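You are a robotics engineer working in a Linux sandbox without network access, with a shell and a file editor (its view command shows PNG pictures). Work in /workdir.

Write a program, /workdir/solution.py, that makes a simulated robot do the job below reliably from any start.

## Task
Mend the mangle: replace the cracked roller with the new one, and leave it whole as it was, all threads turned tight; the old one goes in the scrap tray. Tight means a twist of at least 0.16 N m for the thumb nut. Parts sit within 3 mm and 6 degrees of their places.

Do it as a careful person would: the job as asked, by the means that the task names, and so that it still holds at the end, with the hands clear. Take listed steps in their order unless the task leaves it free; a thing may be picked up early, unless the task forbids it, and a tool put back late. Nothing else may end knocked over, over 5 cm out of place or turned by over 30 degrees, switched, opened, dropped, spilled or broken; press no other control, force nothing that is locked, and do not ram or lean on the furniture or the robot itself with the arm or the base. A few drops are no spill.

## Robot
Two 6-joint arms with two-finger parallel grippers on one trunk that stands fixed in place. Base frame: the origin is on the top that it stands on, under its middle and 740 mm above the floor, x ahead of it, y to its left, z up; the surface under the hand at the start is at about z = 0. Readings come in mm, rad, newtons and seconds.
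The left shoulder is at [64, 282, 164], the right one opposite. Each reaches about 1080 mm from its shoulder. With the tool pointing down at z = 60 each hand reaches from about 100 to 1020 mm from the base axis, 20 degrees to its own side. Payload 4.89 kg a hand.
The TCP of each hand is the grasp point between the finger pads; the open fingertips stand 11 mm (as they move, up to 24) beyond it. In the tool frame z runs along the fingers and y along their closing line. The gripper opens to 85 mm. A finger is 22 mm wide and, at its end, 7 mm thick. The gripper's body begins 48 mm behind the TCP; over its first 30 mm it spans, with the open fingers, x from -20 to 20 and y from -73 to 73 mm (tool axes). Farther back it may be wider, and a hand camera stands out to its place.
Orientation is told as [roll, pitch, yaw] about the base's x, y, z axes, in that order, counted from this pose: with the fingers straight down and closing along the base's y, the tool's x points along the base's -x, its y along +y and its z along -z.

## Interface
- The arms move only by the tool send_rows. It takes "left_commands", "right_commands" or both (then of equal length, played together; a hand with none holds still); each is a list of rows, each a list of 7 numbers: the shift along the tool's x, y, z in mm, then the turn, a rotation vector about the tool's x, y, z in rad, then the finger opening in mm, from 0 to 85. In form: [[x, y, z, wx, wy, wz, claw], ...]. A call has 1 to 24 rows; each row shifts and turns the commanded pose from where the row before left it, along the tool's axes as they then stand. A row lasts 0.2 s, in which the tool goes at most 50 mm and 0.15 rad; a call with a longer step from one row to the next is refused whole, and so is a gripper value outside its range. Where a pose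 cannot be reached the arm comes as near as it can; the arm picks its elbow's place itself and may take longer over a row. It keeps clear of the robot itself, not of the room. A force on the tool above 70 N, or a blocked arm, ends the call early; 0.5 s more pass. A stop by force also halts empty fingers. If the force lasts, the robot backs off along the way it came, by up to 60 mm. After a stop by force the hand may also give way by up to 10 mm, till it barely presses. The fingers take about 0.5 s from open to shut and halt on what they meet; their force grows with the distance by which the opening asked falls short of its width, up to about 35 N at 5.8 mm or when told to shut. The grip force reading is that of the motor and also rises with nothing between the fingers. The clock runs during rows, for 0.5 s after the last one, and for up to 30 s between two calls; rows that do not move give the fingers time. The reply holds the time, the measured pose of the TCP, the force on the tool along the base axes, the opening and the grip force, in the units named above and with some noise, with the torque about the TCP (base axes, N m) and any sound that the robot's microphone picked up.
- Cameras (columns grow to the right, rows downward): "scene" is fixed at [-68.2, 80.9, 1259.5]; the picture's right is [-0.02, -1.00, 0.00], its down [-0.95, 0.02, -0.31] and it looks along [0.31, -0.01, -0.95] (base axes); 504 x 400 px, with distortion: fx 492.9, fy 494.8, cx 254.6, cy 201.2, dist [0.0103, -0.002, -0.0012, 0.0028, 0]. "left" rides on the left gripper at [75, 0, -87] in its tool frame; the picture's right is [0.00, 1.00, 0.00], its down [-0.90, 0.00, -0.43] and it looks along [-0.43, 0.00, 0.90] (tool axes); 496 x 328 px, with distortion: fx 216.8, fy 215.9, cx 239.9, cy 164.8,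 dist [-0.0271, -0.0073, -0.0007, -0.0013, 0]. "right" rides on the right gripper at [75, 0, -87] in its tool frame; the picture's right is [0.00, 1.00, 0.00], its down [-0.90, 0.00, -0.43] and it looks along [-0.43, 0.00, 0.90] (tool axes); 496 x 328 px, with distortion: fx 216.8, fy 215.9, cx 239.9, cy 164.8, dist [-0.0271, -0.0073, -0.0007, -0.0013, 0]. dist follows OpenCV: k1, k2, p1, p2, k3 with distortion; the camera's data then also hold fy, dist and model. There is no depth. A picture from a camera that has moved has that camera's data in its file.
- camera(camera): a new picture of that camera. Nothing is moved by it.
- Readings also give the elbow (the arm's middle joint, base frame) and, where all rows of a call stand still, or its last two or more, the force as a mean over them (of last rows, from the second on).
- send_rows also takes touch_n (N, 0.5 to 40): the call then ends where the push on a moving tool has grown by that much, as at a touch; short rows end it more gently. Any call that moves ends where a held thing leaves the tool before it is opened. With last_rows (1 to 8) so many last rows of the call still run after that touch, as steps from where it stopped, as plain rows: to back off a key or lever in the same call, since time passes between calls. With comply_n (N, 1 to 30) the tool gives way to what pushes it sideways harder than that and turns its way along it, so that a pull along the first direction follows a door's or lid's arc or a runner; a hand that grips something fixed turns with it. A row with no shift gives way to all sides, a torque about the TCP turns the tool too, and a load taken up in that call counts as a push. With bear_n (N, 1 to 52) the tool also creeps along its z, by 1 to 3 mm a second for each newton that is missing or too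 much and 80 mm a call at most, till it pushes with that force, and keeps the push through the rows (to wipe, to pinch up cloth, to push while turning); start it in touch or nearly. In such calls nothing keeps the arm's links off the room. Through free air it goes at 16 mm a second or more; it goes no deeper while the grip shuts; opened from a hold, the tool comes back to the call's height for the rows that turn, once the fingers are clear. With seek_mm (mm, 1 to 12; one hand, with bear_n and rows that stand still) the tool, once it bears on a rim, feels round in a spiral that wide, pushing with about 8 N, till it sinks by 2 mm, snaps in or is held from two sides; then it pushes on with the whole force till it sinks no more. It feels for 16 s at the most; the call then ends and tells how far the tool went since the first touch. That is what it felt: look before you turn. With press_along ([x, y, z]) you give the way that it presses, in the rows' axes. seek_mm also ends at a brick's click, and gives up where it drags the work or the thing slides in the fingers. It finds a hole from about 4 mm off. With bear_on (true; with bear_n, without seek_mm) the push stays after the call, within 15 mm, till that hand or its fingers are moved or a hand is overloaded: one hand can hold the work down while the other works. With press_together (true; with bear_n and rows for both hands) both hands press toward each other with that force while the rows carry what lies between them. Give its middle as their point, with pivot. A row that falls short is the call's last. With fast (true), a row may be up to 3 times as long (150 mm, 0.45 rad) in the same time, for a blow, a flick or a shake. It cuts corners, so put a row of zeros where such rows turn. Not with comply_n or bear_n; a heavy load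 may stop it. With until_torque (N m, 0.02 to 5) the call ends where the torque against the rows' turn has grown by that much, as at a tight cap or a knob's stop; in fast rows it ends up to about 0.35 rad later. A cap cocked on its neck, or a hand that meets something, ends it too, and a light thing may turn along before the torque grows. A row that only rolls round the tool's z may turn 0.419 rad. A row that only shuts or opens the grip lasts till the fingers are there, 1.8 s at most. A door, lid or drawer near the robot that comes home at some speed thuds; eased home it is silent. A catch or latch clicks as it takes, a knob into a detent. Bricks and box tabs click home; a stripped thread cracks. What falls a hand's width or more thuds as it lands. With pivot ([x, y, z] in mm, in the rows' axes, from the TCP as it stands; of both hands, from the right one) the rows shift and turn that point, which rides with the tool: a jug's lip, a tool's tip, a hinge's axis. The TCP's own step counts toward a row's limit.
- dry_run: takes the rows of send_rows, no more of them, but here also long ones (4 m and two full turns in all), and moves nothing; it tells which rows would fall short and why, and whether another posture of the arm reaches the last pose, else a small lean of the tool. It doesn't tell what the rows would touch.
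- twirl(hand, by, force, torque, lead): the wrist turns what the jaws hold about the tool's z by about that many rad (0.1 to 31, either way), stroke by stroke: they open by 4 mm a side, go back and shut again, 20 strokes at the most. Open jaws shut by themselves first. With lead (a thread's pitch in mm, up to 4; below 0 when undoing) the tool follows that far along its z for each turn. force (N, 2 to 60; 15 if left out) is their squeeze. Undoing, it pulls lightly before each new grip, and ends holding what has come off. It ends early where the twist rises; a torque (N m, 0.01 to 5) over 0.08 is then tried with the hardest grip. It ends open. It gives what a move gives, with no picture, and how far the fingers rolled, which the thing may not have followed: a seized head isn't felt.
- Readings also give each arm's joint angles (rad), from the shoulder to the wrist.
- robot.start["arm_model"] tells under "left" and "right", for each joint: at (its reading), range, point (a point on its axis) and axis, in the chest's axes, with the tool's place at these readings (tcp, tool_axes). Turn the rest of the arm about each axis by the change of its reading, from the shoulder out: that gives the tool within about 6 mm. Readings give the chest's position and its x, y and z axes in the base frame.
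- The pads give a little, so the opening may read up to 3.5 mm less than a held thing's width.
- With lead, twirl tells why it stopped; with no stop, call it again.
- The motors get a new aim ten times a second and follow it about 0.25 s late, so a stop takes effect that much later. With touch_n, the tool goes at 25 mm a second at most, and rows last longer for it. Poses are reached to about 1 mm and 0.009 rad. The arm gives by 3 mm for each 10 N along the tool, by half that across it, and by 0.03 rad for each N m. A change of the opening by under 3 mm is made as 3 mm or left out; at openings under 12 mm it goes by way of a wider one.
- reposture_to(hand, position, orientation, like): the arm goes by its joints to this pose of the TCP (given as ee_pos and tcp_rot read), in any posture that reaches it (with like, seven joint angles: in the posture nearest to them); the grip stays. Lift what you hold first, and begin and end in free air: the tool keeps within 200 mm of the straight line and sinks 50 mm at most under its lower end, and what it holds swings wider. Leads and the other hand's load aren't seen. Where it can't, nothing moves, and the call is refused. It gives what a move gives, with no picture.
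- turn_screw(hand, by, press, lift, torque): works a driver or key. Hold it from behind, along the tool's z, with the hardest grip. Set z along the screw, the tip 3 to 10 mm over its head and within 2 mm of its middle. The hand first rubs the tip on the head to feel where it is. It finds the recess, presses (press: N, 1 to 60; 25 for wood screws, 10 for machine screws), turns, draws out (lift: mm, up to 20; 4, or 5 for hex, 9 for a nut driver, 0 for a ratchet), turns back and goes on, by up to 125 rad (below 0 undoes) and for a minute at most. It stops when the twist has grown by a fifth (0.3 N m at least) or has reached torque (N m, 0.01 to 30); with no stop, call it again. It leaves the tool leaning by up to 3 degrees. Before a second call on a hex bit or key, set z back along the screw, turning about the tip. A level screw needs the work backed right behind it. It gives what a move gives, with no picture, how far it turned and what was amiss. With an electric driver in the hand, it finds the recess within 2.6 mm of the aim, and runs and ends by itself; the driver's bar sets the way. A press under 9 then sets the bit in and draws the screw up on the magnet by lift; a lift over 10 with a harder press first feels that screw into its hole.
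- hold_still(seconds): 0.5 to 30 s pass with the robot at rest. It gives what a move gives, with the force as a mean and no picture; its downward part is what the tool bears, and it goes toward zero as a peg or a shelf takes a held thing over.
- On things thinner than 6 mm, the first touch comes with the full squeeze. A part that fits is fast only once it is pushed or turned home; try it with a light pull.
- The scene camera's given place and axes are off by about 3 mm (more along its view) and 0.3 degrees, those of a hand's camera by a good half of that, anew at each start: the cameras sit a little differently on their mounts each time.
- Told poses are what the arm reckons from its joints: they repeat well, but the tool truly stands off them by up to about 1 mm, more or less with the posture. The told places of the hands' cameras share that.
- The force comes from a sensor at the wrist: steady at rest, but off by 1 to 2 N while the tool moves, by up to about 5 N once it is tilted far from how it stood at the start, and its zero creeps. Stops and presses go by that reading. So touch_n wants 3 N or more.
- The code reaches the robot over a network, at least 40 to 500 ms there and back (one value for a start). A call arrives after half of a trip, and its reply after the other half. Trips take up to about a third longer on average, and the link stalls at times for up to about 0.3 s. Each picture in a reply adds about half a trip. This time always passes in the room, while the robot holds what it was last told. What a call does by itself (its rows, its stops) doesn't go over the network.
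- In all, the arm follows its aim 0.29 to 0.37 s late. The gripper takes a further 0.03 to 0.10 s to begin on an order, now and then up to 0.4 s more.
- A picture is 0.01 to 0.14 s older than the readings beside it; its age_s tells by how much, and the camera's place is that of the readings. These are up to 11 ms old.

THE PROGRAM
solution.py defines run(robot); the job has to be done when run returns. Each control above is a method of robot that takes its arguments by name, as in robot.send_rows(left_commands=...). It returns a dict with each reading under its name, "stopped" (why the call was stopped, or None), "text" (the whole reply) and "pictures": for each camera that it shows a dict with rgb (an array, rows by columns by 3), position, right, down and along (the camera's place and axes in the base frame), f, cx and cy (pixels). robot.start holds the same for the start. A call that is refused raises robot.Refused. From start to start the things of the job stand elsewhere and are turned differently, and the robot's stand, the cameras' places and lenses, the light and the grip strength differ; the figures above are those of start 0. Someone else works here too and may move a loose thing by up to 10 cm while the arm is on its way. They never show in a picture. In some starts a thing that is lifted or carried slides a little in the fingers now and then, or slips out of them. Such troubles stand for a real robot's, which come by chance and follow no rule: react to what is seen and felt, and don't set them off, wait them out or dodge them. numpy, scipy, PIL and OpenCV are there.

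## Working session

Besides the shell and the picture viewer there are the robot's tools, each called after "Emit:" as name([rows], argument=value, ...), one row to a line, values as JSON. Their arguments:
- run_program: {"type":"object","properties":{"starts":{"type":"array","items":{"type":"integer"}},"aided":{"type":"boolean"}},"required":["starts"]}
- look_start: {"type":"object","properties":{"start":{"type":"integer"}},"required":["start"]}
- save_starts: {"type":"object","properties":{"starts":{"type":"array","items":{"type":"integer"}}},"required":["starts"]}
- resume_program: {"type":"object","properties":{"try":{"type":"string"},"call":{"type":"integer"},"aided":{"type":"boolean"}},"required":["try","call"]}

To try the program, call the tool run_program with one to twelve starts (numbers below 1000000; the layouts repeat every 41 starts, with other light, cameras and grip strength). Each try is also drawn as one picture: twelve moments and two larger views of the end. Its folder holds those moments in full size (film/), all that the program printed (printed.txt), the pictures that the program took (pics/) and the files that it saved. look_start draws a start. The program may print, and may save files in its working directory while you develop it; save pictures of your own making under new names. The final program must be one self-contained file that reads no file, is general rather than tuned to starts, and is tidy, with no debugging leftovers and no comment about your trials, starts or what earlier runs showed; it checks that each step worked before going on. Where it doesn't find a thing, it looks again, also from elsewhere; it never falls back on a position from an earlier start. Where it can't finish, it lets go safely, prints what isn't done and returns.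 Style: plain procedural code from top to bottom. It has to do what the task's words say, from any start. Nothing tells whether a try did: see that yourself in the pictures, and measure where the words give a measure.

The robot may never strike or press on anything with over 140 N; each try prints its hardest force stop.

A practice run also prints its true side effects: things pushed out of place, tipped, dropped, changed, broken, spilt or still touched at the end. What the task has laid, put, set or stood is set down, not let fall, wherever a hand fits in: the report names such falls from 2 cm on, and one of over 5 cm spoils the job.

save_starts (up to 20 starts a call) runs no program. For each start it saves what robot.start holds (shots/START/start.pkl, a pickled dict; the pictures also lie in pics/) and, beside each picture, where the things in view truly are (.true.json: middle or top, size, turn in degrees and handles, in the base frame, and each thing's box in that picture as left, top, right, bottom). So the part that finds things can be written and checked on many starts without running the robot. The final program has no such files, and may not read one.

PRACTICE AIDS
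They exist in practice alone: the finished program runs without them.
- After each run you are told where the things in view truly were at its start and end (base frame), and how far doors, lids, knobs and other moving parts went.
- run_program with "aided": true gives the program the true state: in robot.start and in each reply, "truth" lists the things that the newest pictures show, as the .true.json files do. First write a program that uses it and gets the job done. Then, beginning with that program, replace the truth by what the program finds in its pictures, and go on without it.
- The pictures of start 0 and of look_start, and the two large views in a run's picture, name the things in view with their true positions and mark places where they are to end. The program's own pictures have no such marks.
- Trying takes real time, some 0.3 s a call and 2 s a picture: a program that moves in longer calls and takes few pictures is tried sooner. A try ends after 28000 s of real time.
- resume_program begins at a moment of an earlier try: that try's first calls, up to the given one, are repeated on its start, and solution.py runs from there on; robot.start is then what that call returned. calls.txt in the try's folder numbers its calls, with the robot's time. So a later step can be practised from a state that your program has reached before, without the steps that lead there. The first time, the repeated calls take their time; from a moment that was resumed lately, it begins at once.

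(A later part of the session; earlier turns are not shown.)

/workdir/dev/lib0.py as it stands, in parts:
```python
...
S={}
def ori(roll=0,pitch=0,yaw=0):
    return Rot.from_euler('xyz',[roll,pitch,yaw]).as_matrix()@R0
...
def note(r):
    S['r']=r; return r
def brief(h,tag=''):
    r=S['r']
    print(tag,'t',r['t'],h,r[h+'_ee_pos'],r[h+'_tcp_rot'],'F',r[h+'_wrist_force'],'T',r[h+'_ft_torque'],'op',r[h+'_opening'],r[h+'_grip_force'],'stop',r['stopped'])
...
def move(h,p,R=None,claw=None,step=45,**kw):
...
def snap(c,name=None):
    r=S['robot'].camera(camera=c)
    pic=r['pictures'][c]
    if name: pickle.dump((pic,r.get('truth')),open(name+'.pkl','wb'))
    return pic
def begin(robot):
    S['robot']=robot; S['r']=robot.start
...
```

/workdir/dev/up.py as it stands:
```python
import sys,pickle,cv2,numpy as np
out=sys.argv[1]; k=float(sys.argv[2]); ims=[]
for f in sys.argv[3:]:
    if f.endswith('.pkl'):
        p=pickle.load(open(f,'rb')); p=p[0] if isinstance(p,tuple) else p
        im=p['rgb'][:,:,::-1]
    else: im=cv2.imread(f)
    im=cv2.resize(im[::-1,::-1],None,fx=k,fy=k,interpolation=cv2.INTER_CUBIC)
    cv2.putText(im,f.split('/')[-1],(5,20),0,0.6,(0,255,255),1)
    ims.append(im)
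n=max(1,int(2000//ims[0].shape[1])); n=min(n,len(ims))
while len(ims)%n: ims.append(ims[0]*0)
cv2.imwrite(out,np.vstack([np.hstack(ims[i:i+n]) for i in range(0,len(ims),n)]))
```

View /workdir/dev/v.png

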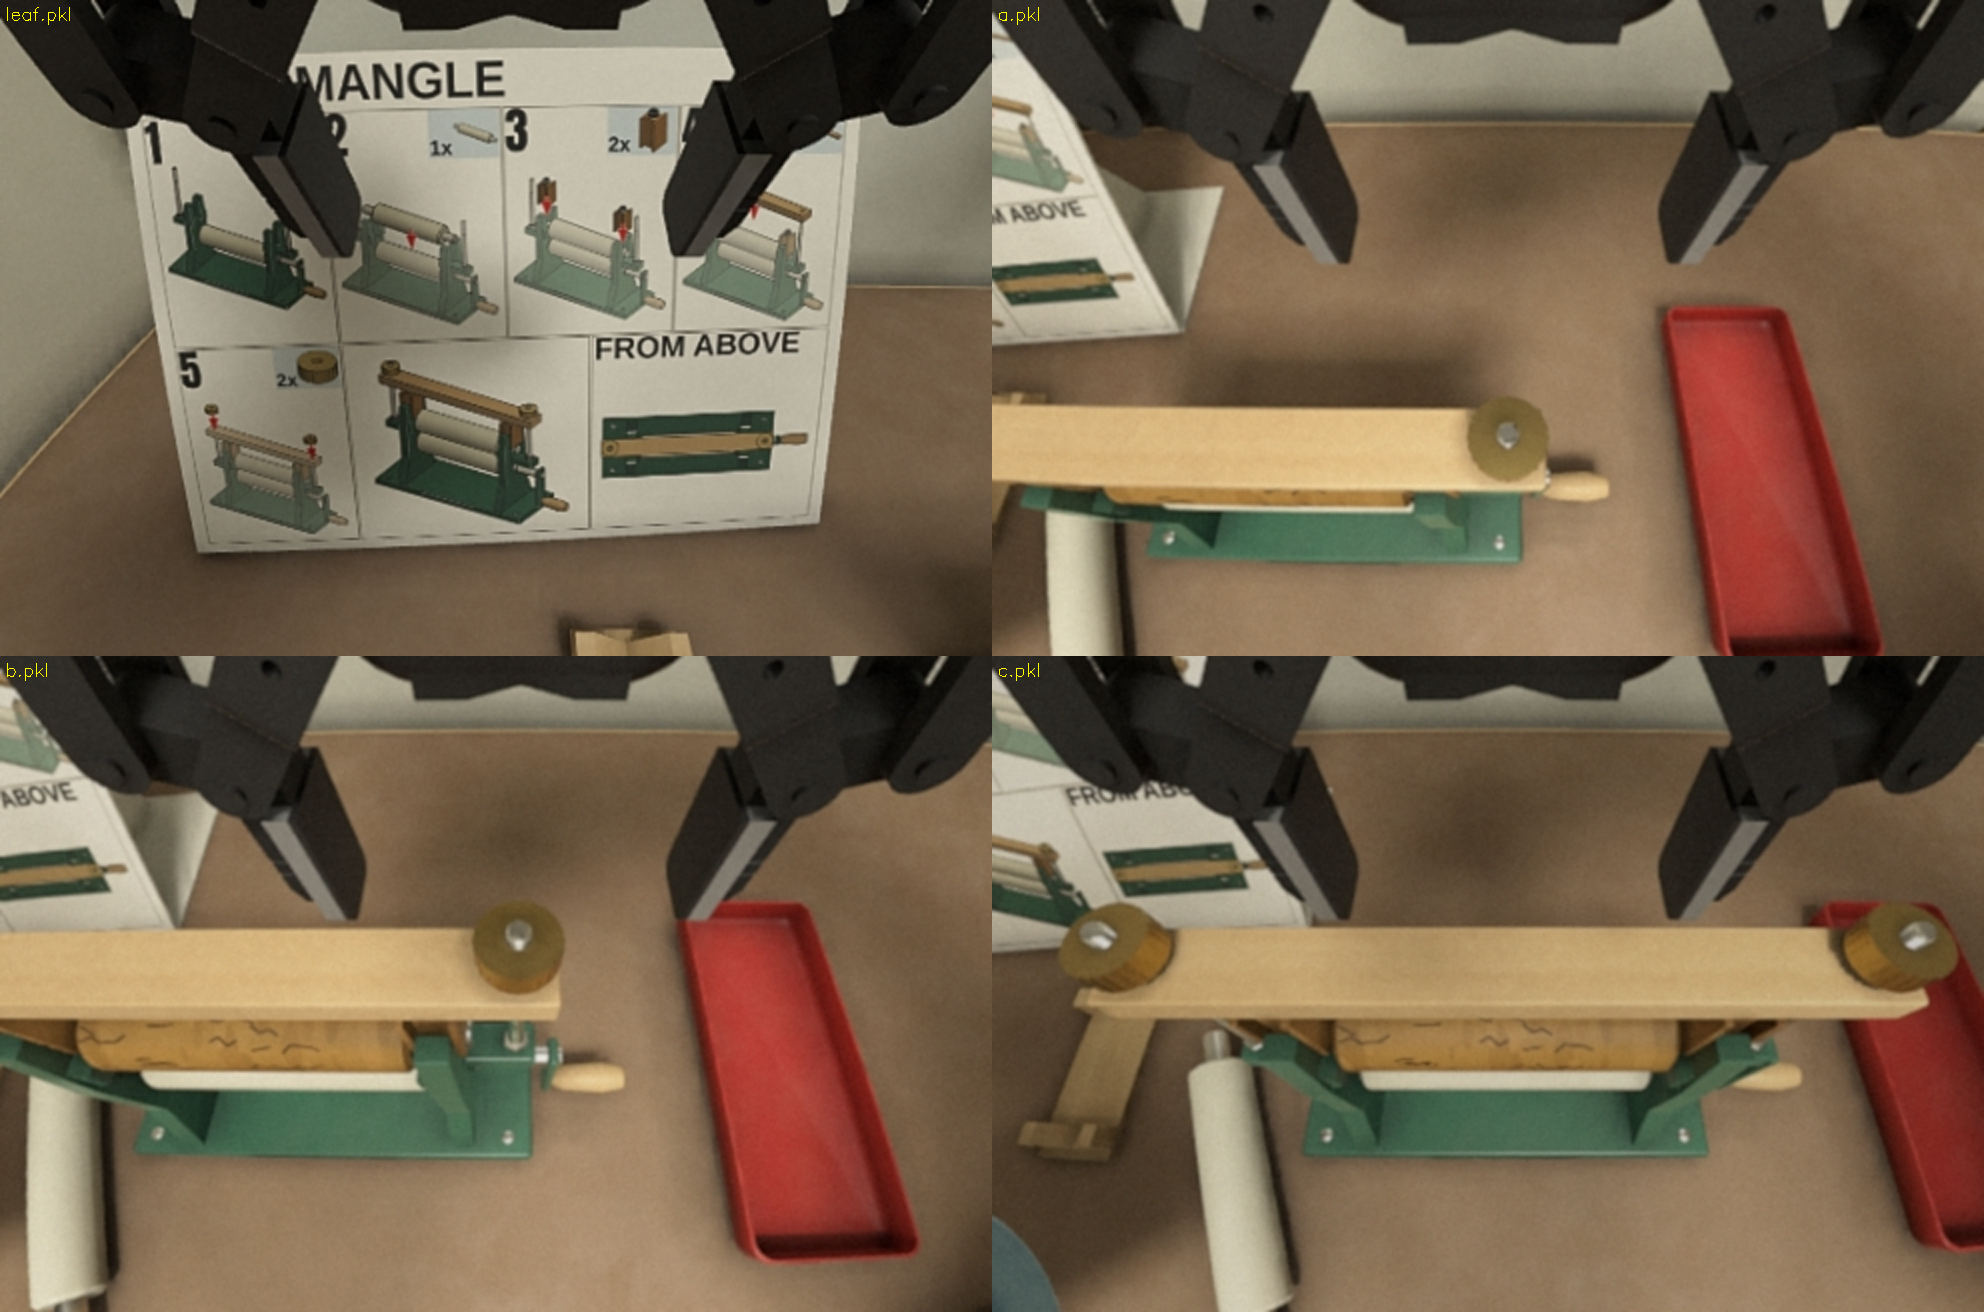

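View /workdir/dev/v2.png

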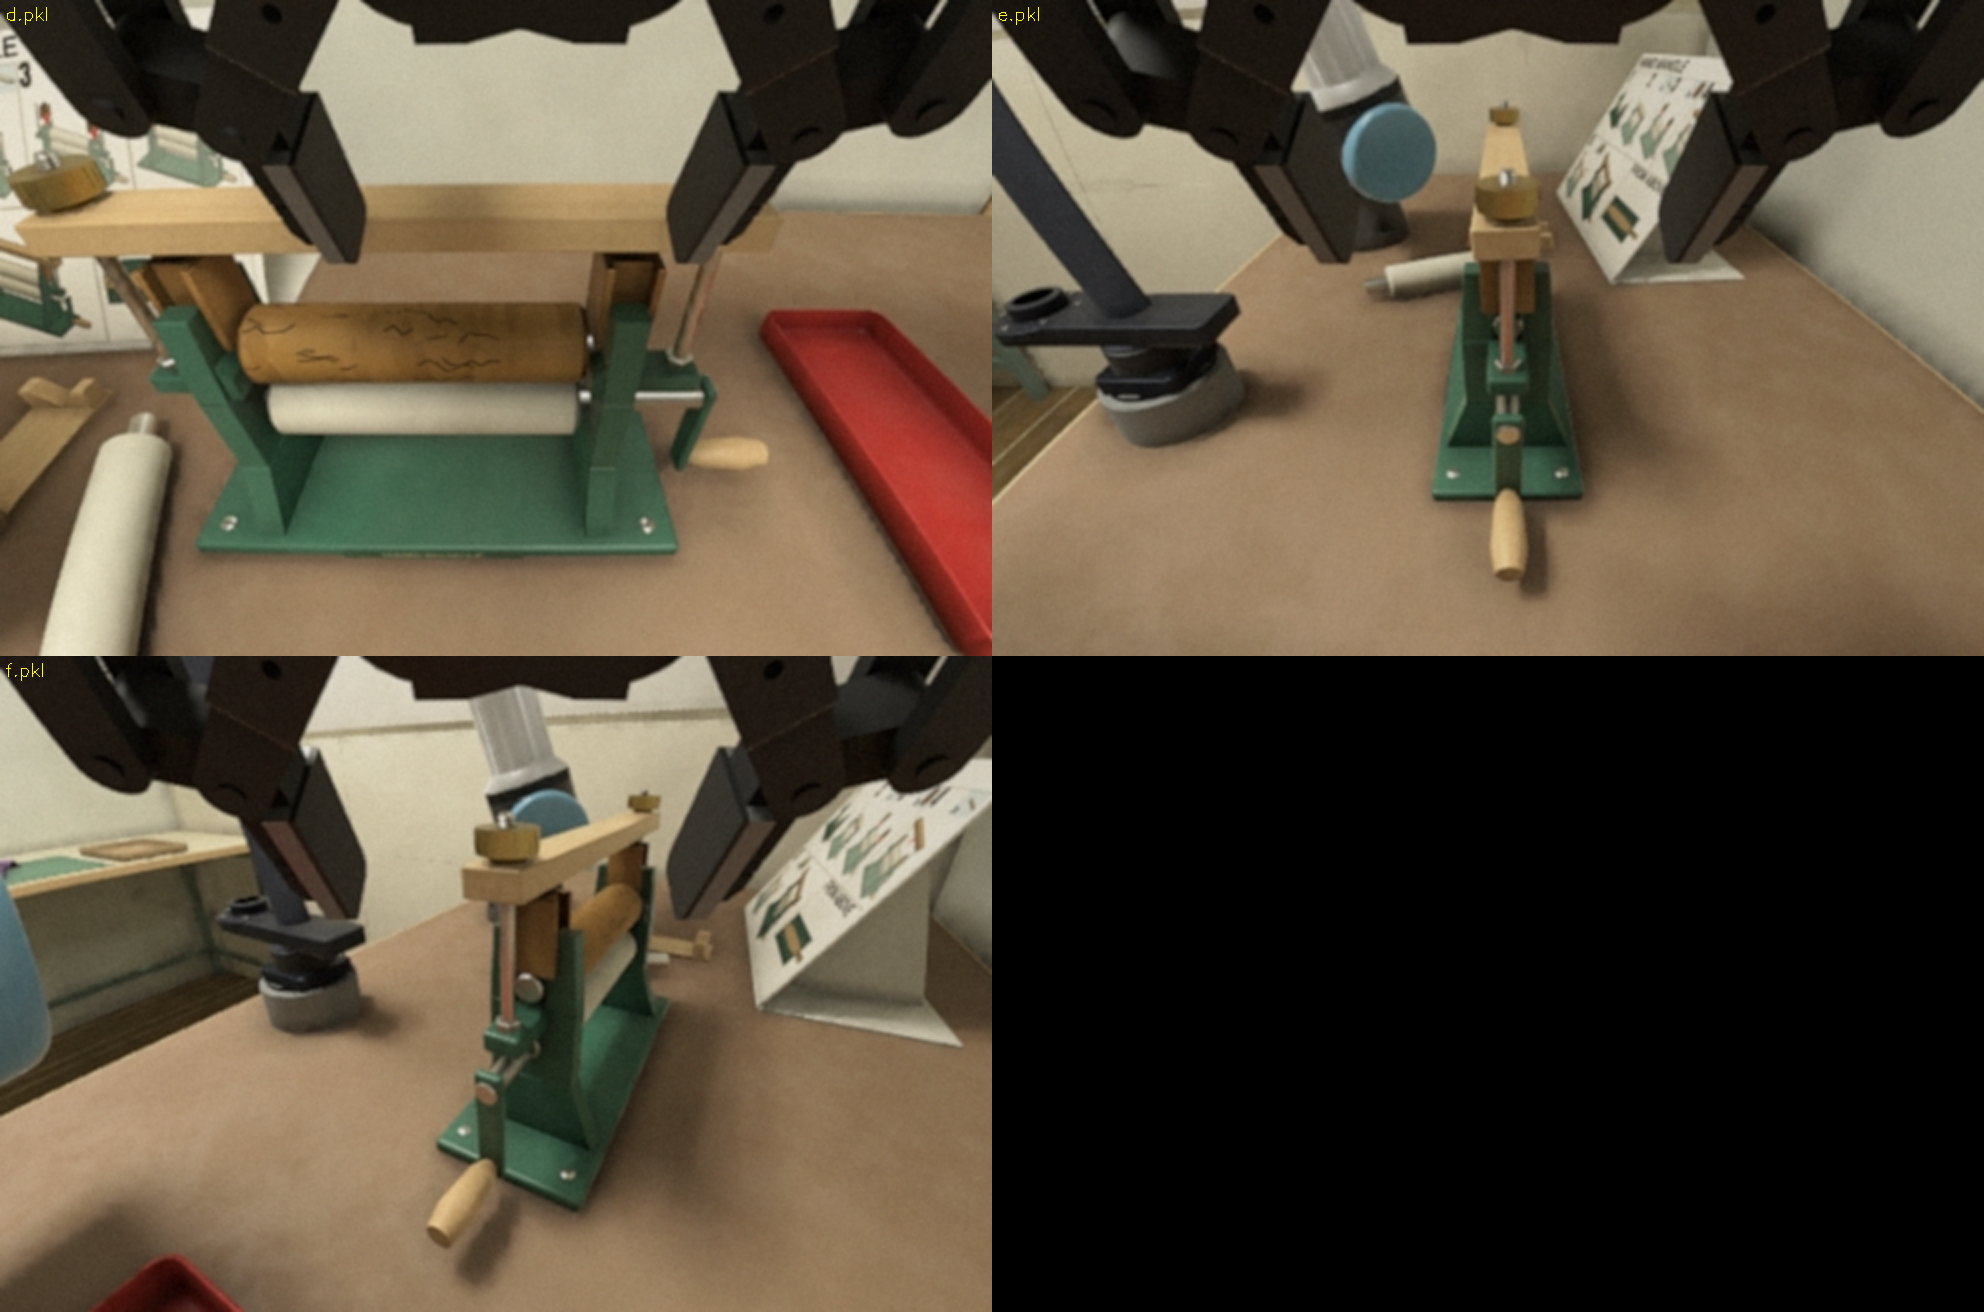

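View /workdir/runs/005_start0/film.png

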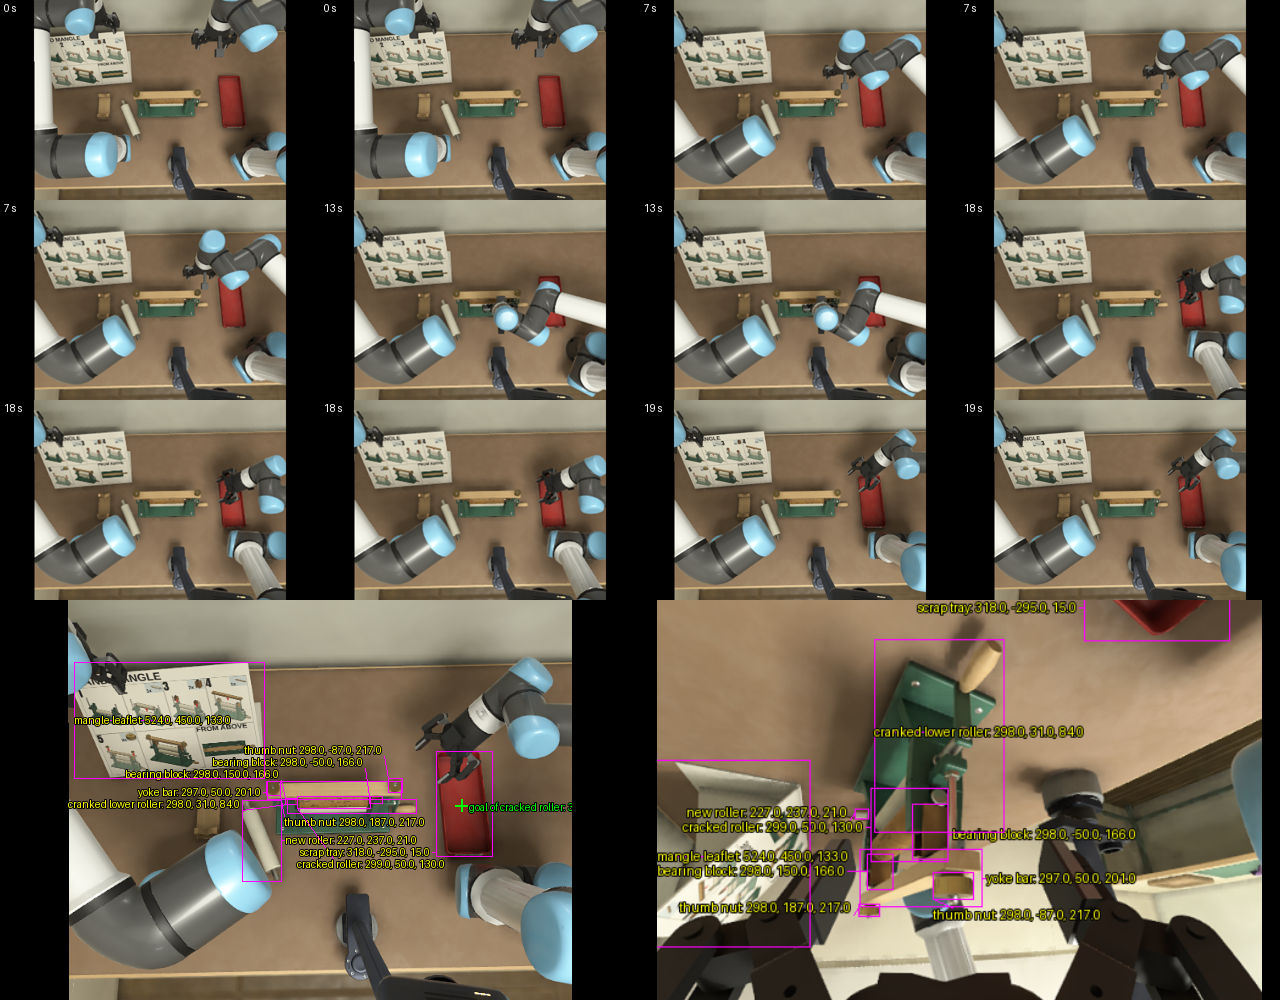

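```bash
cd /workdir; cat dev/lib0.py > solution.py; cat >> solution.py <<'E'
def zero(h,n=1,**kw):
    return note(S['robot'].send_rows(**{h+'_commands':[[0,0,0,0,0,0,S[h+'claw']]]*n},**kw))
def run(robot):
    begin(robot)
    h='right'
    move(h,[480,-120,100],ori(),claw=30); brief(h,'mv')
    zero(h); brief(h,'z'); zero(h); brief(h,'z'); note(robot.hold_still(seconds=1)); brief(h,'hold')
    for op in (85,42,30):
        move(h,[480,-120,40],ori(),claw=op); brief(h,'mv')
        r=move(h,[480,-120,0],ori(),step=3,touch_n=5); brief(h,'touch'); 
        zero(h,2); brief(h,'z'); zero(h,2); brief(h,'z')
        for i in range(3):
            note(robot.send_rows(right_commands=[[0,0,1,0,0,0,op]]+[[0,0,0,0,0,0,op]]*2)); brief(h,'+1')
        zero(h,2); brief(h,'z');
    print(r['text'])
    move(h,[480,-120,280],ori(),claw=50)
    move(h,[298.3,-87,280],ori(),claw=50); brief(h)
    move(h,[298.3,-87,236],ori(),claw=50); brief(h)
    snap(h,'a')
    for k in range(4):
        r=note(robot.twirl(hand=h,by=-31,lead=-1.25,force=25)); print(r['text']); print([t for t in r['truth'] if 'nut' in t['name']])
        p=snap(h,f'tw{k}')
        print([t for t in S['robot'].camera(camera='scene')['truth'] if 'nut' in t['name']])
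        if r['right_opening']<32: break
E
```

```text
(no output)
```

Emit:
run_program(starts=[0], aided=true)

```text
start 0: the program ran to its end; ended at 304 s after 44 calls; force stops 0; side effects: none; picture: runs/006_start0/film.png
truly, at the start (base frame, mm): new roller middle [227.0, 237.0, 21.0], turned 23.0 degrees; bearing block middle [298.0, 150.0, 166.0], turned -90.0 degrees; bearing block middle [298.0, -50.0, 166.0], turned -90.0 degrees; yoke bar middle [297.0, 50.0, 201.0], turned -90.0 degrees; thumb nut middle [298.0, 187.0, 217.0], turned -90.0 degrees; thumb nut middle [298.0, -87.0, 217.0], turned -90.0 degrees; cracked roller middle [299.0, 50.0, 130.0], turned -90.0 degrees; scrap top [318.0, -295.0, 4.0], turned -90.0 degrees; mangle leaflet middle [524.0, 450.0, 133.0], turned -86.0 degrees; cranked lower roller middle [298.0, 31.0, 84.0], turned to 0.0 degrees (shut 0.0, open 360.0)
truly, at the end (base frame, mm): new roller middle [227.0, 237.0, 21.0], turned 23.0 degrees; bearing block middle [298.0, 150.0, 166.0], turned -90.0 degrees; bearing block middle [298.0, -50.0, 166.0], turned -90.0 degrees; yoke bar middle [297.0, 50.0, 201.0], turned -90.0 degrees; thumb nut middle [298.0, 187.0, 217.0], turned -90.0 degrees; thumb nut middle [298.0, -87.0, 225.0], turned -67.0 degrees; cracked roller middle [299.0, 50.0, 130.0], turned -90.0 degrees; scrap top [318.0, -295.0, 4.0], turned -90.0 degrees; cranked lower roller middle [298.0, 31.0, 84.0], turned to 0.0 degrees (shut 0.0, open 360.0); scrap tray middle [318.0, -295.0, 15.0], turned -90.0 degrees; mangle leaflet middle [524.0, 450.0, 133.0], turned -86.0 degrees
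truly, parts that move: cranked lower roller turns from 0 (shut) to 360 (open) degrees: 0 at the start, 0 to 0 on the way, 0 at the end
.1
left_grip_force: 0.1
left_joint angles: [-0.033, -0.159, 0.0, 1.457, 1.3, 1.569, -0.031]
left_elbow: [-7.1, 410.9, 584.0]
right_ee_pos: [297.9, -86.9, 243.9]
right_tcp_rot: [0.011, 0.007, -2.972]
right_wrist_force: [0.3, 0.0, 0.3]
right_mean force: [0.37, -0.13, 0.17]
right_ft_torque: [-0.01, 0.03, 0.04]
right_opening: 45.1
right_grip_force: 0.0
right_joint angles: [0.625, -0.222, 0.0, 2.032, 1.812, 1.583, -2.686]
right_elbow: [-20.0, -469.0, 579.0]
chest position: [0.1, -0.0, 164.0]
chest axes: [[1.0, 0.0, 0.0], [0.0, 1.0, 0.0], [0.0, 0.0, 1.0]]
fingers rolled: -12.566
strokes: 5
[{'name': 'thumb nut', 'centre': [298.0, 187.0, 217.0], 'size': [30.0, 30.0, 16.0], 'yaw': -90.0, 'tilt': 0, 'foot_top_z': [209.0, 225.0]}, {'name': 'thumb nut', 'centre': [298.0, -87.0, 225.0], 'size': [30.0, 30.0, 16.0], 'yaw': -78.0, 'tilt': 0, 'foot_top_z': [217.0, 233.0]}]
[{'name': 'thumb nut', 'centre': [298.0, 187.0, 217.0], 'size': [30.0, 30.0, 16.0], 'yaw': -90.0, 'tilt': 0, 'foot_top_z': [209.0, 225.0]}, {'name': 'thumb nut', 'centre': [298.0, -87.0, 225.0], 'size': [30.0, 30.0, 16.0], 'yaw': -78.0, 'tilt': 0, 'foot_top_z': [217.0, 233.0]}]
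t: 303.6
left_ee_pos: [474.9, 299.2, 447.1]
left_tcp_rot: [-0.002, 0.0, 0.001]
left_wrist_force: [-0.1, -0.1, 0.4]
left_mean force: [-0.13, -0.09, 0.2]
left_ft_torque: [0.02, -0.02, 0.01]
left_opening: 85.1
left_grip_force: 0.0
left_joint angles: [-0.033, -0.159, 0.0, 1.457, 1.3, 1.569, -0.031]
left_elbow: [-7.1, 410.9, 584.0]
right_ee_pos: [298.1, -86.8, 245.8]
right_tcp_rot: [-0.007, 0.011, 1.913]
right_wrist_force: [0.0, -0.5, 0.4]
right_mean force: [0.02, -0.22, 0.13]
right_ft_torque: [0.08, 0.0, 0.04]
right_opening: 44.8
right_grip_force: 0.1
right_joint angles: [0.625, -0.223, 0.0, 2.028, 1.808, 1.583, -1.288]
right_elbow: [-20.2, -469.0, 578.0]
chest position: [0.1, -0.0, 164.0]
chest axes: [[1.0, 0.0, 0.0], [0.0, 1.0, 0.0], [0.0, 0.0, 1.0]]
fingers rolled: -7.679
strokes: 7
[{'name': 'thumb nut', 'centre': [298.0, 187.0, 217.0], 'size': [30.0, 30.0, 16.0], 'yaw': -90.0, 'tilt': 0, 'foot_top_z': [209.0, 225.0]}, {'name': 'thumb nut', 'centre': [298.0, -87.0, 225.0], 'size': [30.0, 30.0, 16.0], 'yaw': -67.0, 'tilt': 0, 'foot_top_z': [217.0, 233.0]}]
[{'name': 'thumb nut', 'centre': [298.0, 187.0, 217.0], 'size': [30.0, 30.0, 16.0], 'yaw': -90.0, 'tilt': 0, 'foot_top_z': [209.0, 225.0]}, {'name': 'thumb nut', 'centre': [298.0, -87.0, 225.0], 'size': [30.0, 30.0, 16.0], 'yaw': -67.0, 'tilt': 0, 'foot_top_z': [217.0, 233.0]}]
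```

```bash
cd /workdir; d=runs/006_start0; grep -v -E '^(left_|chest|right_(joint|elbow|grip|wrist))' $d/printed.txt | cut -c1-330; python3 dev/up.py dev/v.png 2 $d/a.pkl $d/tw0.pkl $d/tw1.pkl $d/tw3.pkl
```

```text
mv t 2.5 right [479.8, -120.2, 100.7] [0.0, 0.002, 0.0] F [0.5, -0.1, 0.2] T [0.02, 0.07, 0.01] op 30.0 0.1 stop None
z t 3.4 right [479.7, -120.1, 100.4] [0.0, 0.0, 0.0] F [0.2, 0.4, 0.1] T [-0.06, 0.04, 0.02] op 30.0 0.1 stop None
z t 4.3 right [479.7, -120.1, 100.4] [0.0, 0.0, 0.0] F [-0.1, 0.0, 0.1] T [0.0, -0.02, 0.02] op 30.0 0.1 stop None
hold t 5.9 right [479.7, -120.1, 100.4] [0.0, 0.0, 0.0] F [0.2, -0.1, 0.6] T [0.02, 0.04, 0.02] op 30.0 0.0 stop None
mv t 7.0 right [480.7, -120.4, 39.1] [0.0, 0.0, 0.0] F [0.0, -0.1, 0.4] T [0.01, 0.0, 0.02] op 85.1 0.1 stop None
touch t 10.1 right [480.7, -120.2, 10.6] [0.0, 0.0, 0.0] F [0.3, -0.7, 1.0] T [0.11, 0.05, 0.01] op 85.1 0.7 stop stopped in row 12 (right hand): the force on the tool changed by as much as was asked; the commanded pose now lies on the row's line, as far along as the tool got
z t 11.2 right [480.7, -120.2, 10.6] [0.0, 0.0, 0.0] F [0.3, -0.2, 0.7] T [0.02, 0.05, 0.02] op 85.1 0.2 stop None
z t 12.3 right [480.7, -120.2, 10.6] [0.0, 0.0, 0.0] F [0.4, -0.6, 0.5] T [0.09, 0.07, 0.02] op 85.1 0.6 stop None
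+1 t 13.6 right [480.7, -120.2, 10.5] [0.0, 0.0, 0.0] F [-0.4, -0.4, 3.3] T [0.01, 0.07, 0.01] op 85.1 0.2 stop None
+1 t 14.9 right [480.7, -120.2, 10.5] [0.0, 0.0, 0.0] F [-1.0, -0.8, 5.8] T [0.03, 0.12, 0.02] op 85.1 0.2 stop None
+1 t 16.2 right [480.7, -120.1, 10.5] [0.0, 0.0, 0.0] F [-1.6, -1.3, 8.3] T [0.04, 0.14, 0.01] op 85.5 0.4 stop None
z t 17.4 right [480.7, -120.1, 10.5] [0.0, 0.0, 0.0] F [-2.1, -1.3, 8.5] T [0.04, 0.09, 0.0] op 85.5 0.2 stop None
mv t 18.9 right [480.0, -120.3, 37.3] [-0.002, 0.002, 0.0] F [-0.2, -0.7, -0.3] T [0.11, -0.02, 0.0] op 42.2 0.1 stop None
touch t 21.0 right [479.8, -120.3, 22.1] [0.0, 0.002, 0.0] F [0.2, -0.5, 1.1] T [0.07, 0.07, 0.03] op 42.2 0.1 stop stopped in row 7 (right hand): the force on the tool changed by as much as was asked; the commanded pose now lies on the row's line, as far along as the tool got
z t 22.1 right [479.8, -120.3, 22.1] [0.0, 0.002, 0.0] F [0.1, -0.8, 0.7] T [0.12, 0.05, 0.03] op 42.2 0.0 stop None
z t 23.2 right [479.9, -120.3, 22.1] [0.0, 0.002, 0.0] F [0.5, -0.3, 0.6] T [0.05, 0.09, 0.03] op 42.2 0.0 stop None
+1 t 24.5 right [479.8, -120.3, 22.1] [0.0, 0.0, 0.0] F [-0.3, -0.7, 2.9] T [0.09, 0.06, 0.05] op 42.2 0.0 stop None
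+1 t 25.8 right [479.8, -120.3, 22.0] [0.0, 0.0, 0.0] F [-1.1, -1.0, 5.8] T [0.08, 0.06, 0.04] op 42.2 0.1 stop None
+1 t 27.2 right [479.8, -120.2, 22.0] [0.0, 0.0, 0.0] F [-1.6, -0.5, 8.6] T [-0.02, 0.12, 0.01] op 42.5 1.0 stop None
z t 28.3 right [479.8, -120.2, 22.0] [0.0, 0.0, 0.0] F [-1.6, -0.7, 8.4] T [0.01, 0.12, 0.03] op 42.5 0.6 stop None
mv t 29.8 right [479.5, -120.0, 37.0] [0.0, 0.0, 0.0] F [-0.2, -0.3, 0.1] T [0.07, -0.01, -0.02] op 30.0 0.1 stop None
touch t 31.8 right [480.4, -120.3, 23.4] [0.0, 0.0, 0.0] F [0.6, -0.1, 1.2] T [0.02, 0.08, 0.03] op 30.0 0.1 stop stopped in row 7 (right hand): the force on the tool changed by as much as was asked; the commanded pose now lies on the row's line, as far along as the tool got
z t 32.9 right [480.3, -120.3, 23.4] [0.0, 0.0, 0.0] F [0.4, 0.0, 0.4] T [0.01, 0.06, 0.03] op 30.0 0.0 stop None
z t 34.0 right [480.3, -120.3, 23.4] [0.0, 0.0, 0.0] F [0.4, -0.2, 0.6] T [0.04, 0.06, 0.03] op 30.0 0.1 stop None
+1 t 35.3 right [480.3, -120.3, 23.4] [0.0, 0.0, 0.0] F [0.0, 0.0, 3.4] T [-0.03, 0.12, 0.01] op 30.0 0.2 stop None
+1 t 36.6 right [480.3, -120.3, 23.4] [0.0, 0.0, 0.0] F [-0.7, -0.7, 6.2] T [0.01, 0.13, 0.03] op 30.0 0.0 stop None
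+1 t 37.9 right [480.3, -120.3, 23.4] [0.0, 0.0, 0.0] F [-1.1, -0.9, 8.3] T [0.0, 0.21, 0.04] op 30.0 0.1 stop None
z t 39.0 right [480.3, -120.3, 23.4] [0.0, 0.0, 0.0] F [-1.3, -0.9, 8.5] T [-0.01, 0.19, 0.04] op 30.0 0.2 stop None
t: 31.8
right_ee_pos: [480.4, -120.3, 23.4]
right_tcp_rot: [0.0, 0.0, 0.0]
right_ft_torque: [0.02, 0.08, 0.03]
right_opening: 30.0
right joints allow a turn about the tool's z of: [2.618, -3.316]
stopped in row 7 (right hand): the force on the tool changed by as much as was asked; the commanded pose now lies on the row's line, as far along as the tool got
 t 42.6 right [297.4, -86.5, 279.6] [0.0, -0.004, 0.0] F [0.4, -0.3, -0.3] T [0.06, 0.06, 0.01] op 50.0 0.0 stop None
 t 43.5 right [299.3, -87.5, 236.7] [0.0, 0.002, 0.0] F [0.1, -0.3, 0.1] T [0.07, 0.02, 0.01] op 50.0 0.0 stop None
t: 106.8
right_ee_pos: [298.3, -86.9, 238.3]
right_tcp_rot: [0.01, 0.005, -2.969]
right_mean force: [-0.34, -0.19, -0.07]
right_ft_torque: [0.06, -0.03, 0.02]
right_opening: 45.1
fingers rolled: -12.758
strokes: 6
[{'name': 'thumb nut', 'centre': [298.0, 187.0, 217.0], 'size': [30.0, 30.0, 16.0], 'yaw': -90.0, 'tilt': 0, 'foot_top_z': [209.0, 225.0]}, {'name': 'thumb nut', 'centre': [298.0, -87.0, 220.0], 'size': [30.0, 30.0, 16.0], 'yaw': -79.0, 'tilt': 0, 'foot_top_z': [212.0, 228.0]}]
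[{'name': 'thumb nut', 'centre': [298.0, 187.0, 217.0], 'size': [30.0, 30.0, 16.0], 'yaw': -90.0, 'tilt': 0, 'foot_top_z': [209.0, 225.0]}, {'name': 'thumb nut', 'centre': [298.0, -87.0, 220.0], 'size': [30.0, 30.0, 16.0], 'yaw': -79.0, 'tilt': 0, 'foot_top_z': [212.0, 228.0]}]
t: 170.5
right_ee_pos: [297.8, -87.3, 240.8]
right_tcp_rot: [-0.007, 0.009, -2.971]
right_mean force: [-0.04, 0.05, -0.08]
right_ft_torque: [-0.03, -0.02, 0.03]
right_opening: 45.1
fingers rolled: -12.566
strokes: 5
[{'name': 'thumb nut', 'centre': [298.0, 187.0, 217.0], 'size': [30.0, 30.0, 16.0], 'yaw': -90.0, 'tilt': 0, 'foot_top_z': [209.0, 225.0]}, {'name': 'thumb nut', 'centre': [298.0, -87.0, 222.0], 'size': [30.0, 30.0, 16.0], 'yaw': -79.0, 'tilt': 0, 'foot_top_z': [214.0, 230.0]}]
[{'name': 'thumb nut', 'centre': [298.0, 187.0, 217.0], 'size': [30.0, 30.0, 16.0], 'yaw': -90.0, 'tilt': 0, 'foot_top_z': [209.0, 225.0]}, {'name': 'thumb nut', 'centre': [298.0, -87.0, 222.0], 'size': [30.0, 30.0, 16.0], 'yaw': -79.0, 'tilt': 0, 'foot_top_z': [214.0, 230.0]}]
t: 234.4
right_ee_pos: [297.9, -86.9, 243.9]
right_tcp_rot: [0.011, 0.007, -2.972]
right_mean force: [0.37, -0.13, 0.17]
right_ft_torque: [-0.01, 0.03, 0.04]
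right_opening: 45.1
fingers rolled: -12.566
strokes: 5
[{'name': 'thumb nut', 'centre': [298.0, 187.0, 217.0], 'size': [30.0, 30.0, 16.0], 'yaw': -90.0, 'tilt': 0, 'foot_top_z': [209.0, 225.0]}, {'name': 'thumb nut', 'centre': [298.0, -87.0, 225.0], 'size': [30.0, 30.0, 16.0], 'yaw': -78.0, 'tilt': 0, 'foot_top_z': [217.0, 233.0]}]
[{'name': 'thumb nut', 'centre': [298.0, 187.0, 217.0], 'size': [30.0, 30.0, 16.0], 'yaw': -90.0, 'tilt': 0, 'foot_top_z': [209.0, 225.0]}, {'name': 'thumb nut', 'centre': [298.0, -87.0, 225.0], 'size': [30.0, 30.0, 16.0], 'yaw': -78.0, 'tilt': 0, 'foot_top_z': [217.0, 233.0]}]
t: 303.6
right_ee_pos: [298.1, -86.8, 245.8]
right_tcp_rot: [-0.007, 0.011, 1.913]
right_mean force: [0.02, -0.22, 0.13]
right_ft_torque: [0.08, 0.0, 0.04]
right_opening: 44.8
fingers rolled: -7.679
strokes: 7
[{'name': 'thumb nut', 'centre': [298.0, 187.0, 217.0], 'size': [30.0, 30.0, 16.0], 'yaw': -90.0, 'tilt': 0, 'foot_top_z': [209.0, 225.0]}, {'name': 'thumb nut', 'centre': [298.0, -87.0, 225.0], 'size': [30.0, 30.0, 16.0], 'yaw': -67.0, 'tilt': 0, 'foot_top_z': [217.0, 233.0]}]
[{'name': 'thumb nut', 'centre': [298.0, 187.0, 217.0], 'size': [30.0, 30.0, 16.0], 'yaw': -90.0, 'tilt': 0, 'foot_top_z': [209.0, 225.0]}, {'name': 'thumb nut', 'centre': [298.0, -87.0, 225.0], 'size': [30.0, 30.0, 16.0], 'yaw': -67.0, 'tilt': 0, 'foot_top_z': [217.0, 233.0]}]
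```

View /workdir/dev/v.png

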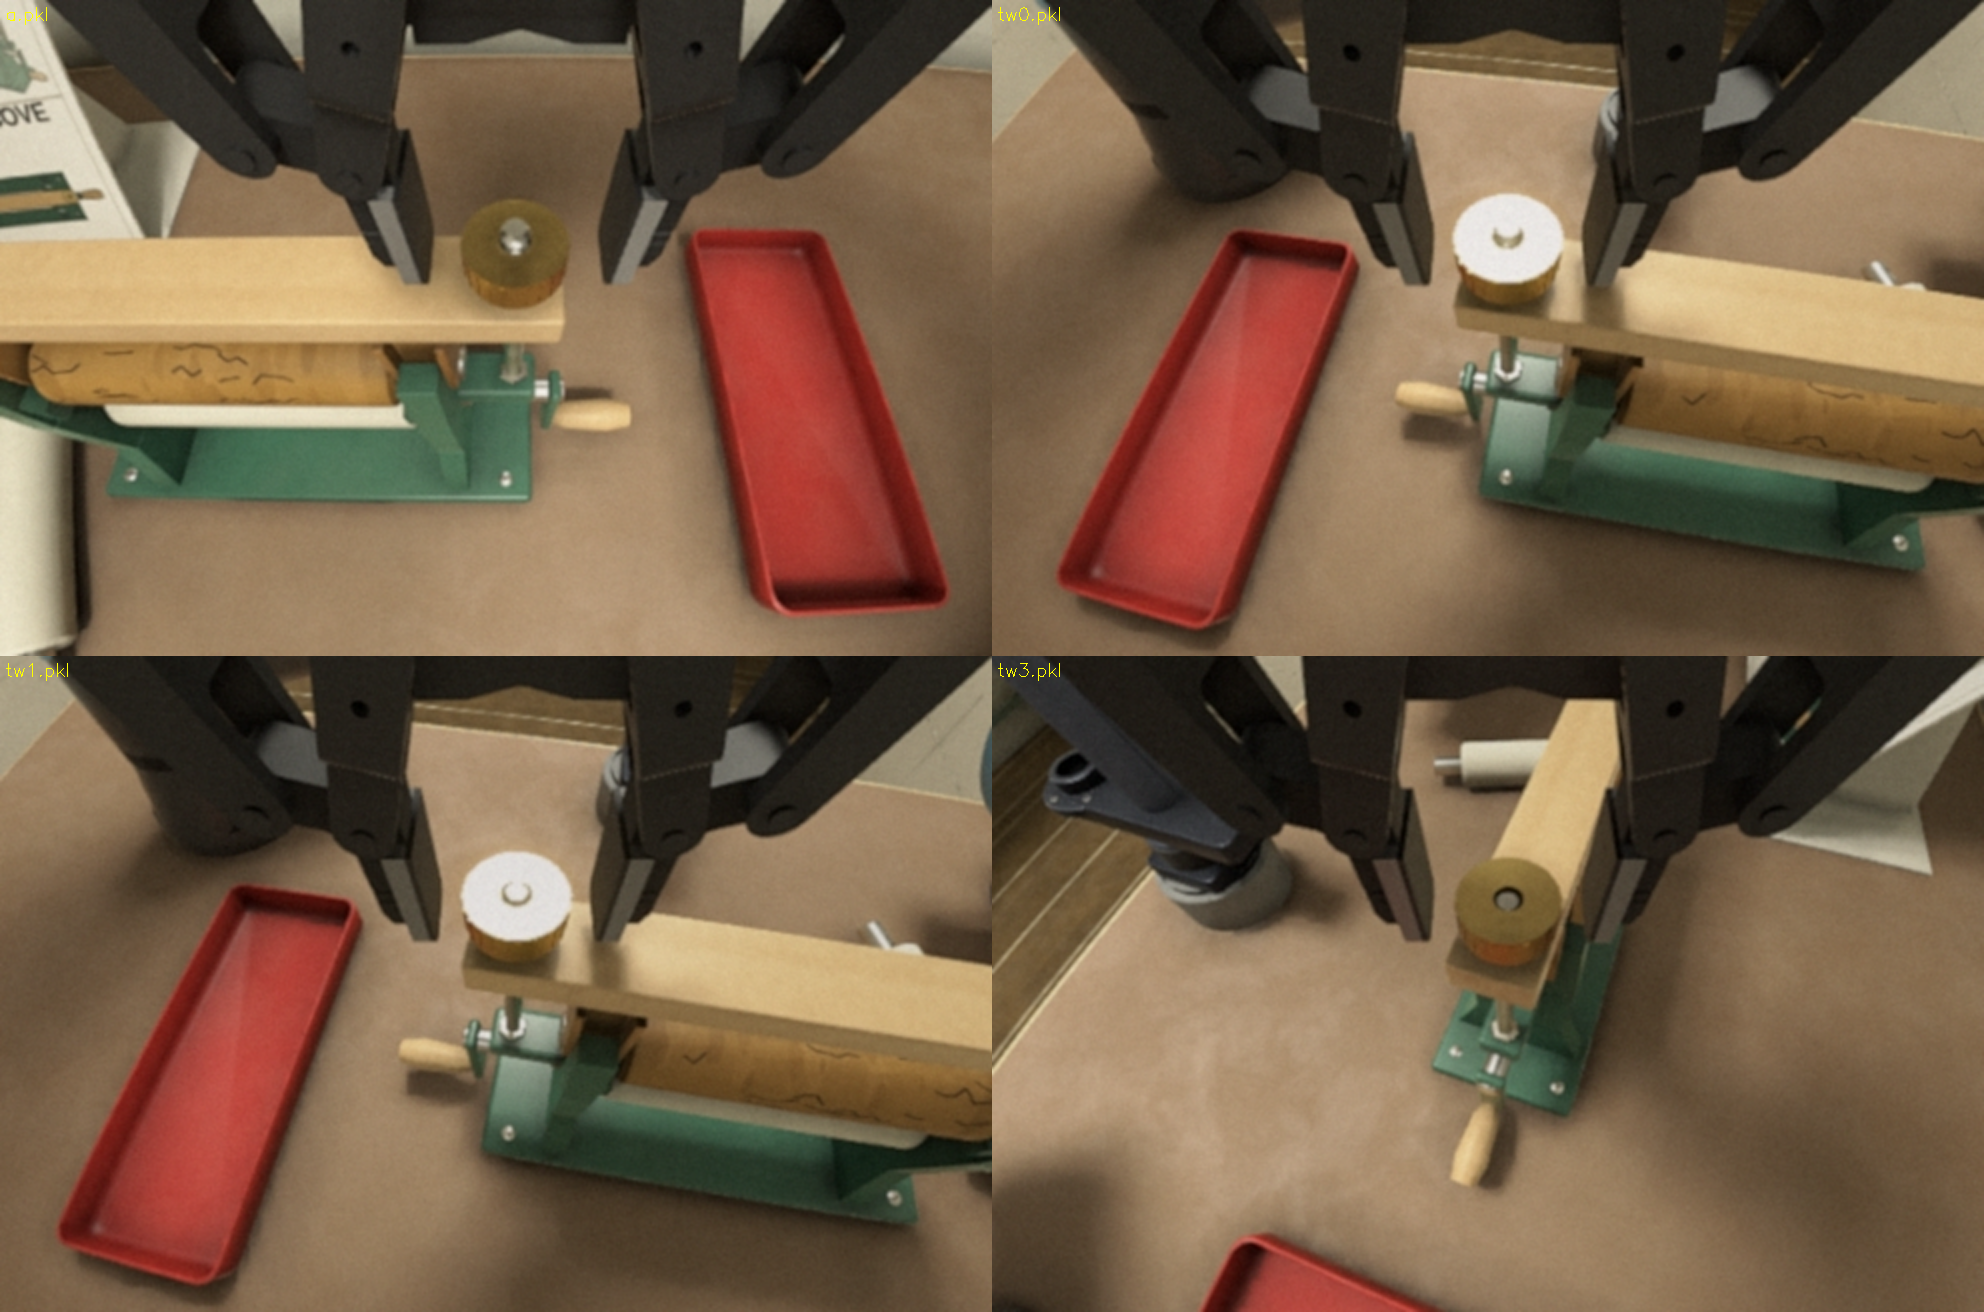

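```bash
cd /workdir; tail -16 runs/006_start0/calls.txt; cat dev/lib0.py > solution.py; cat >> solution.py <<'E'
def zero(h,n=1,**kw):
    return note(S['robot'].send_rows(**{h+'_commands':[[0,0,0,0,0,0,S[h+'claw']]]*n},**kw))
def tr(n,c='right'):
    r=S['robot'].camera(camera=c); print([(t['centre'],t['yaw'],t['tilt']) for t in r['truth'] if n in t['name']]); return r
def run(robot):
    begin(robot)
    h='right'
    print(robot.start['stopped'], robot.start['text'])
    S[h+'claw']=20; zero(h,4); brief(h,'grip')
    for i in range(8):
        note(robot.send_rows(right_commands=[[0,0,-1,0,0,0,20]]+[[0,0,0,0,0,0,20]]*2)); brief(h,'-1')
    tr('nut')
    if abs(S['r']['right_wrist_force'][2])<3:
        note(robot.send_rows(right_commands=[[0,0,-10,0,0,0,20]]*3)); brief(h,'up'); tr('nut'); snap(h,'a')
E
```

```text
29 40.9 s send_rows
30 42.6 s send_rows
31 43.5 s send_rows
32 43.6 s camera
33 106.8 s twirl
34 106.9 s camera
35 107.1 s camera
36 170.5 s twirl
37 170.6 s camera
38 170.8 s camera
39 234.4 s twirl
40 234.5 s camera
41 234.7 s camera
42 303.6 s twirl
43 303.8 s camera
44 303.9 s camera
```

Emit:
resume_program(try="runs/006_start0", call=42, aided=true)

```text
start 0: the program ran to its end; ended at 318 s after 13 calls; force stops 0; side effects: wr nut1 is still touched; picture: runs/007_start0/film.png
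truly, at the start (base frame, mm): new roller middle [227.0, 237.0, 21.0], turned 23.0 degrees; bearing block middle [298.0, 150.0, 166.0], turned -90.0 degrees; bearing block middle [298.0, -50.0, 166.0], turned -90.0 degrees; yoke bar middle [297.0, 50.0, 201.0], turned -90.0 degrees; thumb nut middle [298.0, 187.0, 217.0], turned -90.0 degrees; thumb nut middle [298.0, -87.0, 217.0], turned -90.0 degrees; cracked roller middle [299.0, 50.0, 130.0], turned -90.0 degrees; scrap top [318.0, -295.0, 4.0], turned -90.0 degrees; mangle leaflet middle [524.0, 450.0, 133.0], turned -86.0 degrees; cranked lower roller middle [298.0, 31.0, 84.0], turned to 0.0 degrees (shut 0.0, open 360.0)
truly, at the end (base frame, mm): new roller middle [227.0, 237.0, 21.0], turned 23.0 degrees; bearing block middle [298.0, 150.0, 166.0], turned -90.0 degrees; bearing block middle [298.0, -50.0, 166.0], turned -90.0 degrees; yoke bar middle [297.0, 50.0, 201.0], turned -90.0 degrees; thumb nut middle [298.0, 187.0, 217.0], turned -90.0 degrees; thumb nut middle [298.0, -87.0, 263.0], turned -67.0 degrees; cracked roller middle [299.0, 50.0, 130.0], turned -90.0 degrees; scrap top [318.0, -295.0, 4.0], turned -90.0 degrees; cranked lower roller middle [298.0, 31.0, 84.0], turned to 0.0 degrees (shut 0.0, open 360.0); scrap tray middle [318.0, -295.0, 15.0], turned -90.0 degrees; mangle leaflet middle [524.0, 450.0, 133.0], turned -86.0 degrees
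truly, parts that move: cranked lower roller turns from 0 (shut) to 360 (open) degrees: 0 at the start, 0 to 0 on the way, 0 at the end
None t: 303.6
left_ee_pos: [474.9, 299.2, 447.1]
left_tcp_rot: [-0.002, 0.0, 0.001]
left_wrist_force: [-0.1, -0.1, 0.4]
left_mean force: [-0.13, -0.09, 0.2]
left_ft_torque: [0.02, -0.02, 0.01]
left_opening: 85.1
left_grip_force: 0.2
left_joint angles: [-0.033, -0.159, 0.0, 1.457, 1.3, 1.569, -0.031]
left_elbow: [-7.1, 410.9, 584.0]
right_ee_pos: [298.1, -86.9, 245.8]
right_tcp_rot: [-0.007, 0.011, 1.913]
right_wrist_force: [0.0, -0.5, 0.4]
right_mean force: [0.02, -0.22, 0.13]
right_ft_torque: [0.08, 0.0, 0.04]
right_opening: 44.8
right_grip_force: 0.1
right_joint angles: [0.625, -0.223, 0.0, 2.028, 1.808, 1.583, -1.288]
right_elbow: [-19.9, -469.0, 577.9]
chest position: [0.1, -0.0, 164.0]
chest axes: [[1.0, 0.0, 0.0], [0.0, 1.0, 0.0], [0.0, 0.0, 1.0]]
fingers rolled: -7.679
strokes: 7
grip t 305.4 right [298.1, -86.9, 245.9] [-0.007, 0.011, 1.913] F [0.0, -0.3, 0.9] T [0.05, -0.01, 0.03] op 30.0 31.6 stop None
-1 t 306.7 right [298.2, -86.8, 246.7] [-0.007, 0.011, 1.913] F [0.2, 0.0, 0.2] T [0.0, 0.02, 0.02] op 30.0 31.6 stop None
-1 t 308.0 right [298.1, -87.1, 247.6] [-0.007, 0.011, 1.913] F [0.3, -0.5, 0.1] T [0.08, 0.03, 0.02] op 30.0 31.2 stop None
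-1 t 309.3 right [298.1, -86.9, 249.0] [-0.007, 0.011, 1.913] F [0.7, 0.3, -0.6] T [-0.02, 0.09, 0.01] op 30.0 31.7 stop None
-1 t 310.6 right [298.1, -86.9, 249.8] [-0.007, 0.011, 1.913] F [0.5, 0.6, -0.7] T [-0.06, 0.06, 0.01] op 30.0 31.4 stop None
-1 t 311.9 right [298.3, -86.9, 250.9] [-0.007, 0.011, 1.913] F [0.6, -0.3, -1.0] T [0.05, 0.06, 0.01] op 30.0 31.6 stop None
-1 t 313.2 right [298.2, -87.0, 252.0] [-0.007, 0.011, 1.913] F [0.1, -0.6, -0.7] T [0.09, -0.01, 0.01] op 30.0 31.5 stop None
-1 t 314.5 right [298.1, -86.9, 252.7] [-0.007, 0.011, 1.913] F [0.4, -0.6, -0.8] T [0.09, 0.04, 0.01] op 30.0 31.4 stop None
-1 t 315.8 right [298.2, -87.0, 254.2] [-0.007, 0.011, 1.913] F [0.1, -0.1, -0.7] T [0.02, 0.01, 0.01] op 30.0 31.4 stop None
[([298.0, 187.0, 217.0], -90.0, 0), ([298.0, -87.0, 233.0], -67.0, 0)]
up t 317.3 right [297.5, -86.9, 284.1] [-0.007, 0.011, 1.913] F [0.1, -0.5, -0.3] T [0.07, 0.01, 0.01] op 30.0 31.5 stop None
[([298.0, 187.0, 217.0], -90.0, 0), ([298.0, -87.0, 263.0], -67.0, 0)]
```

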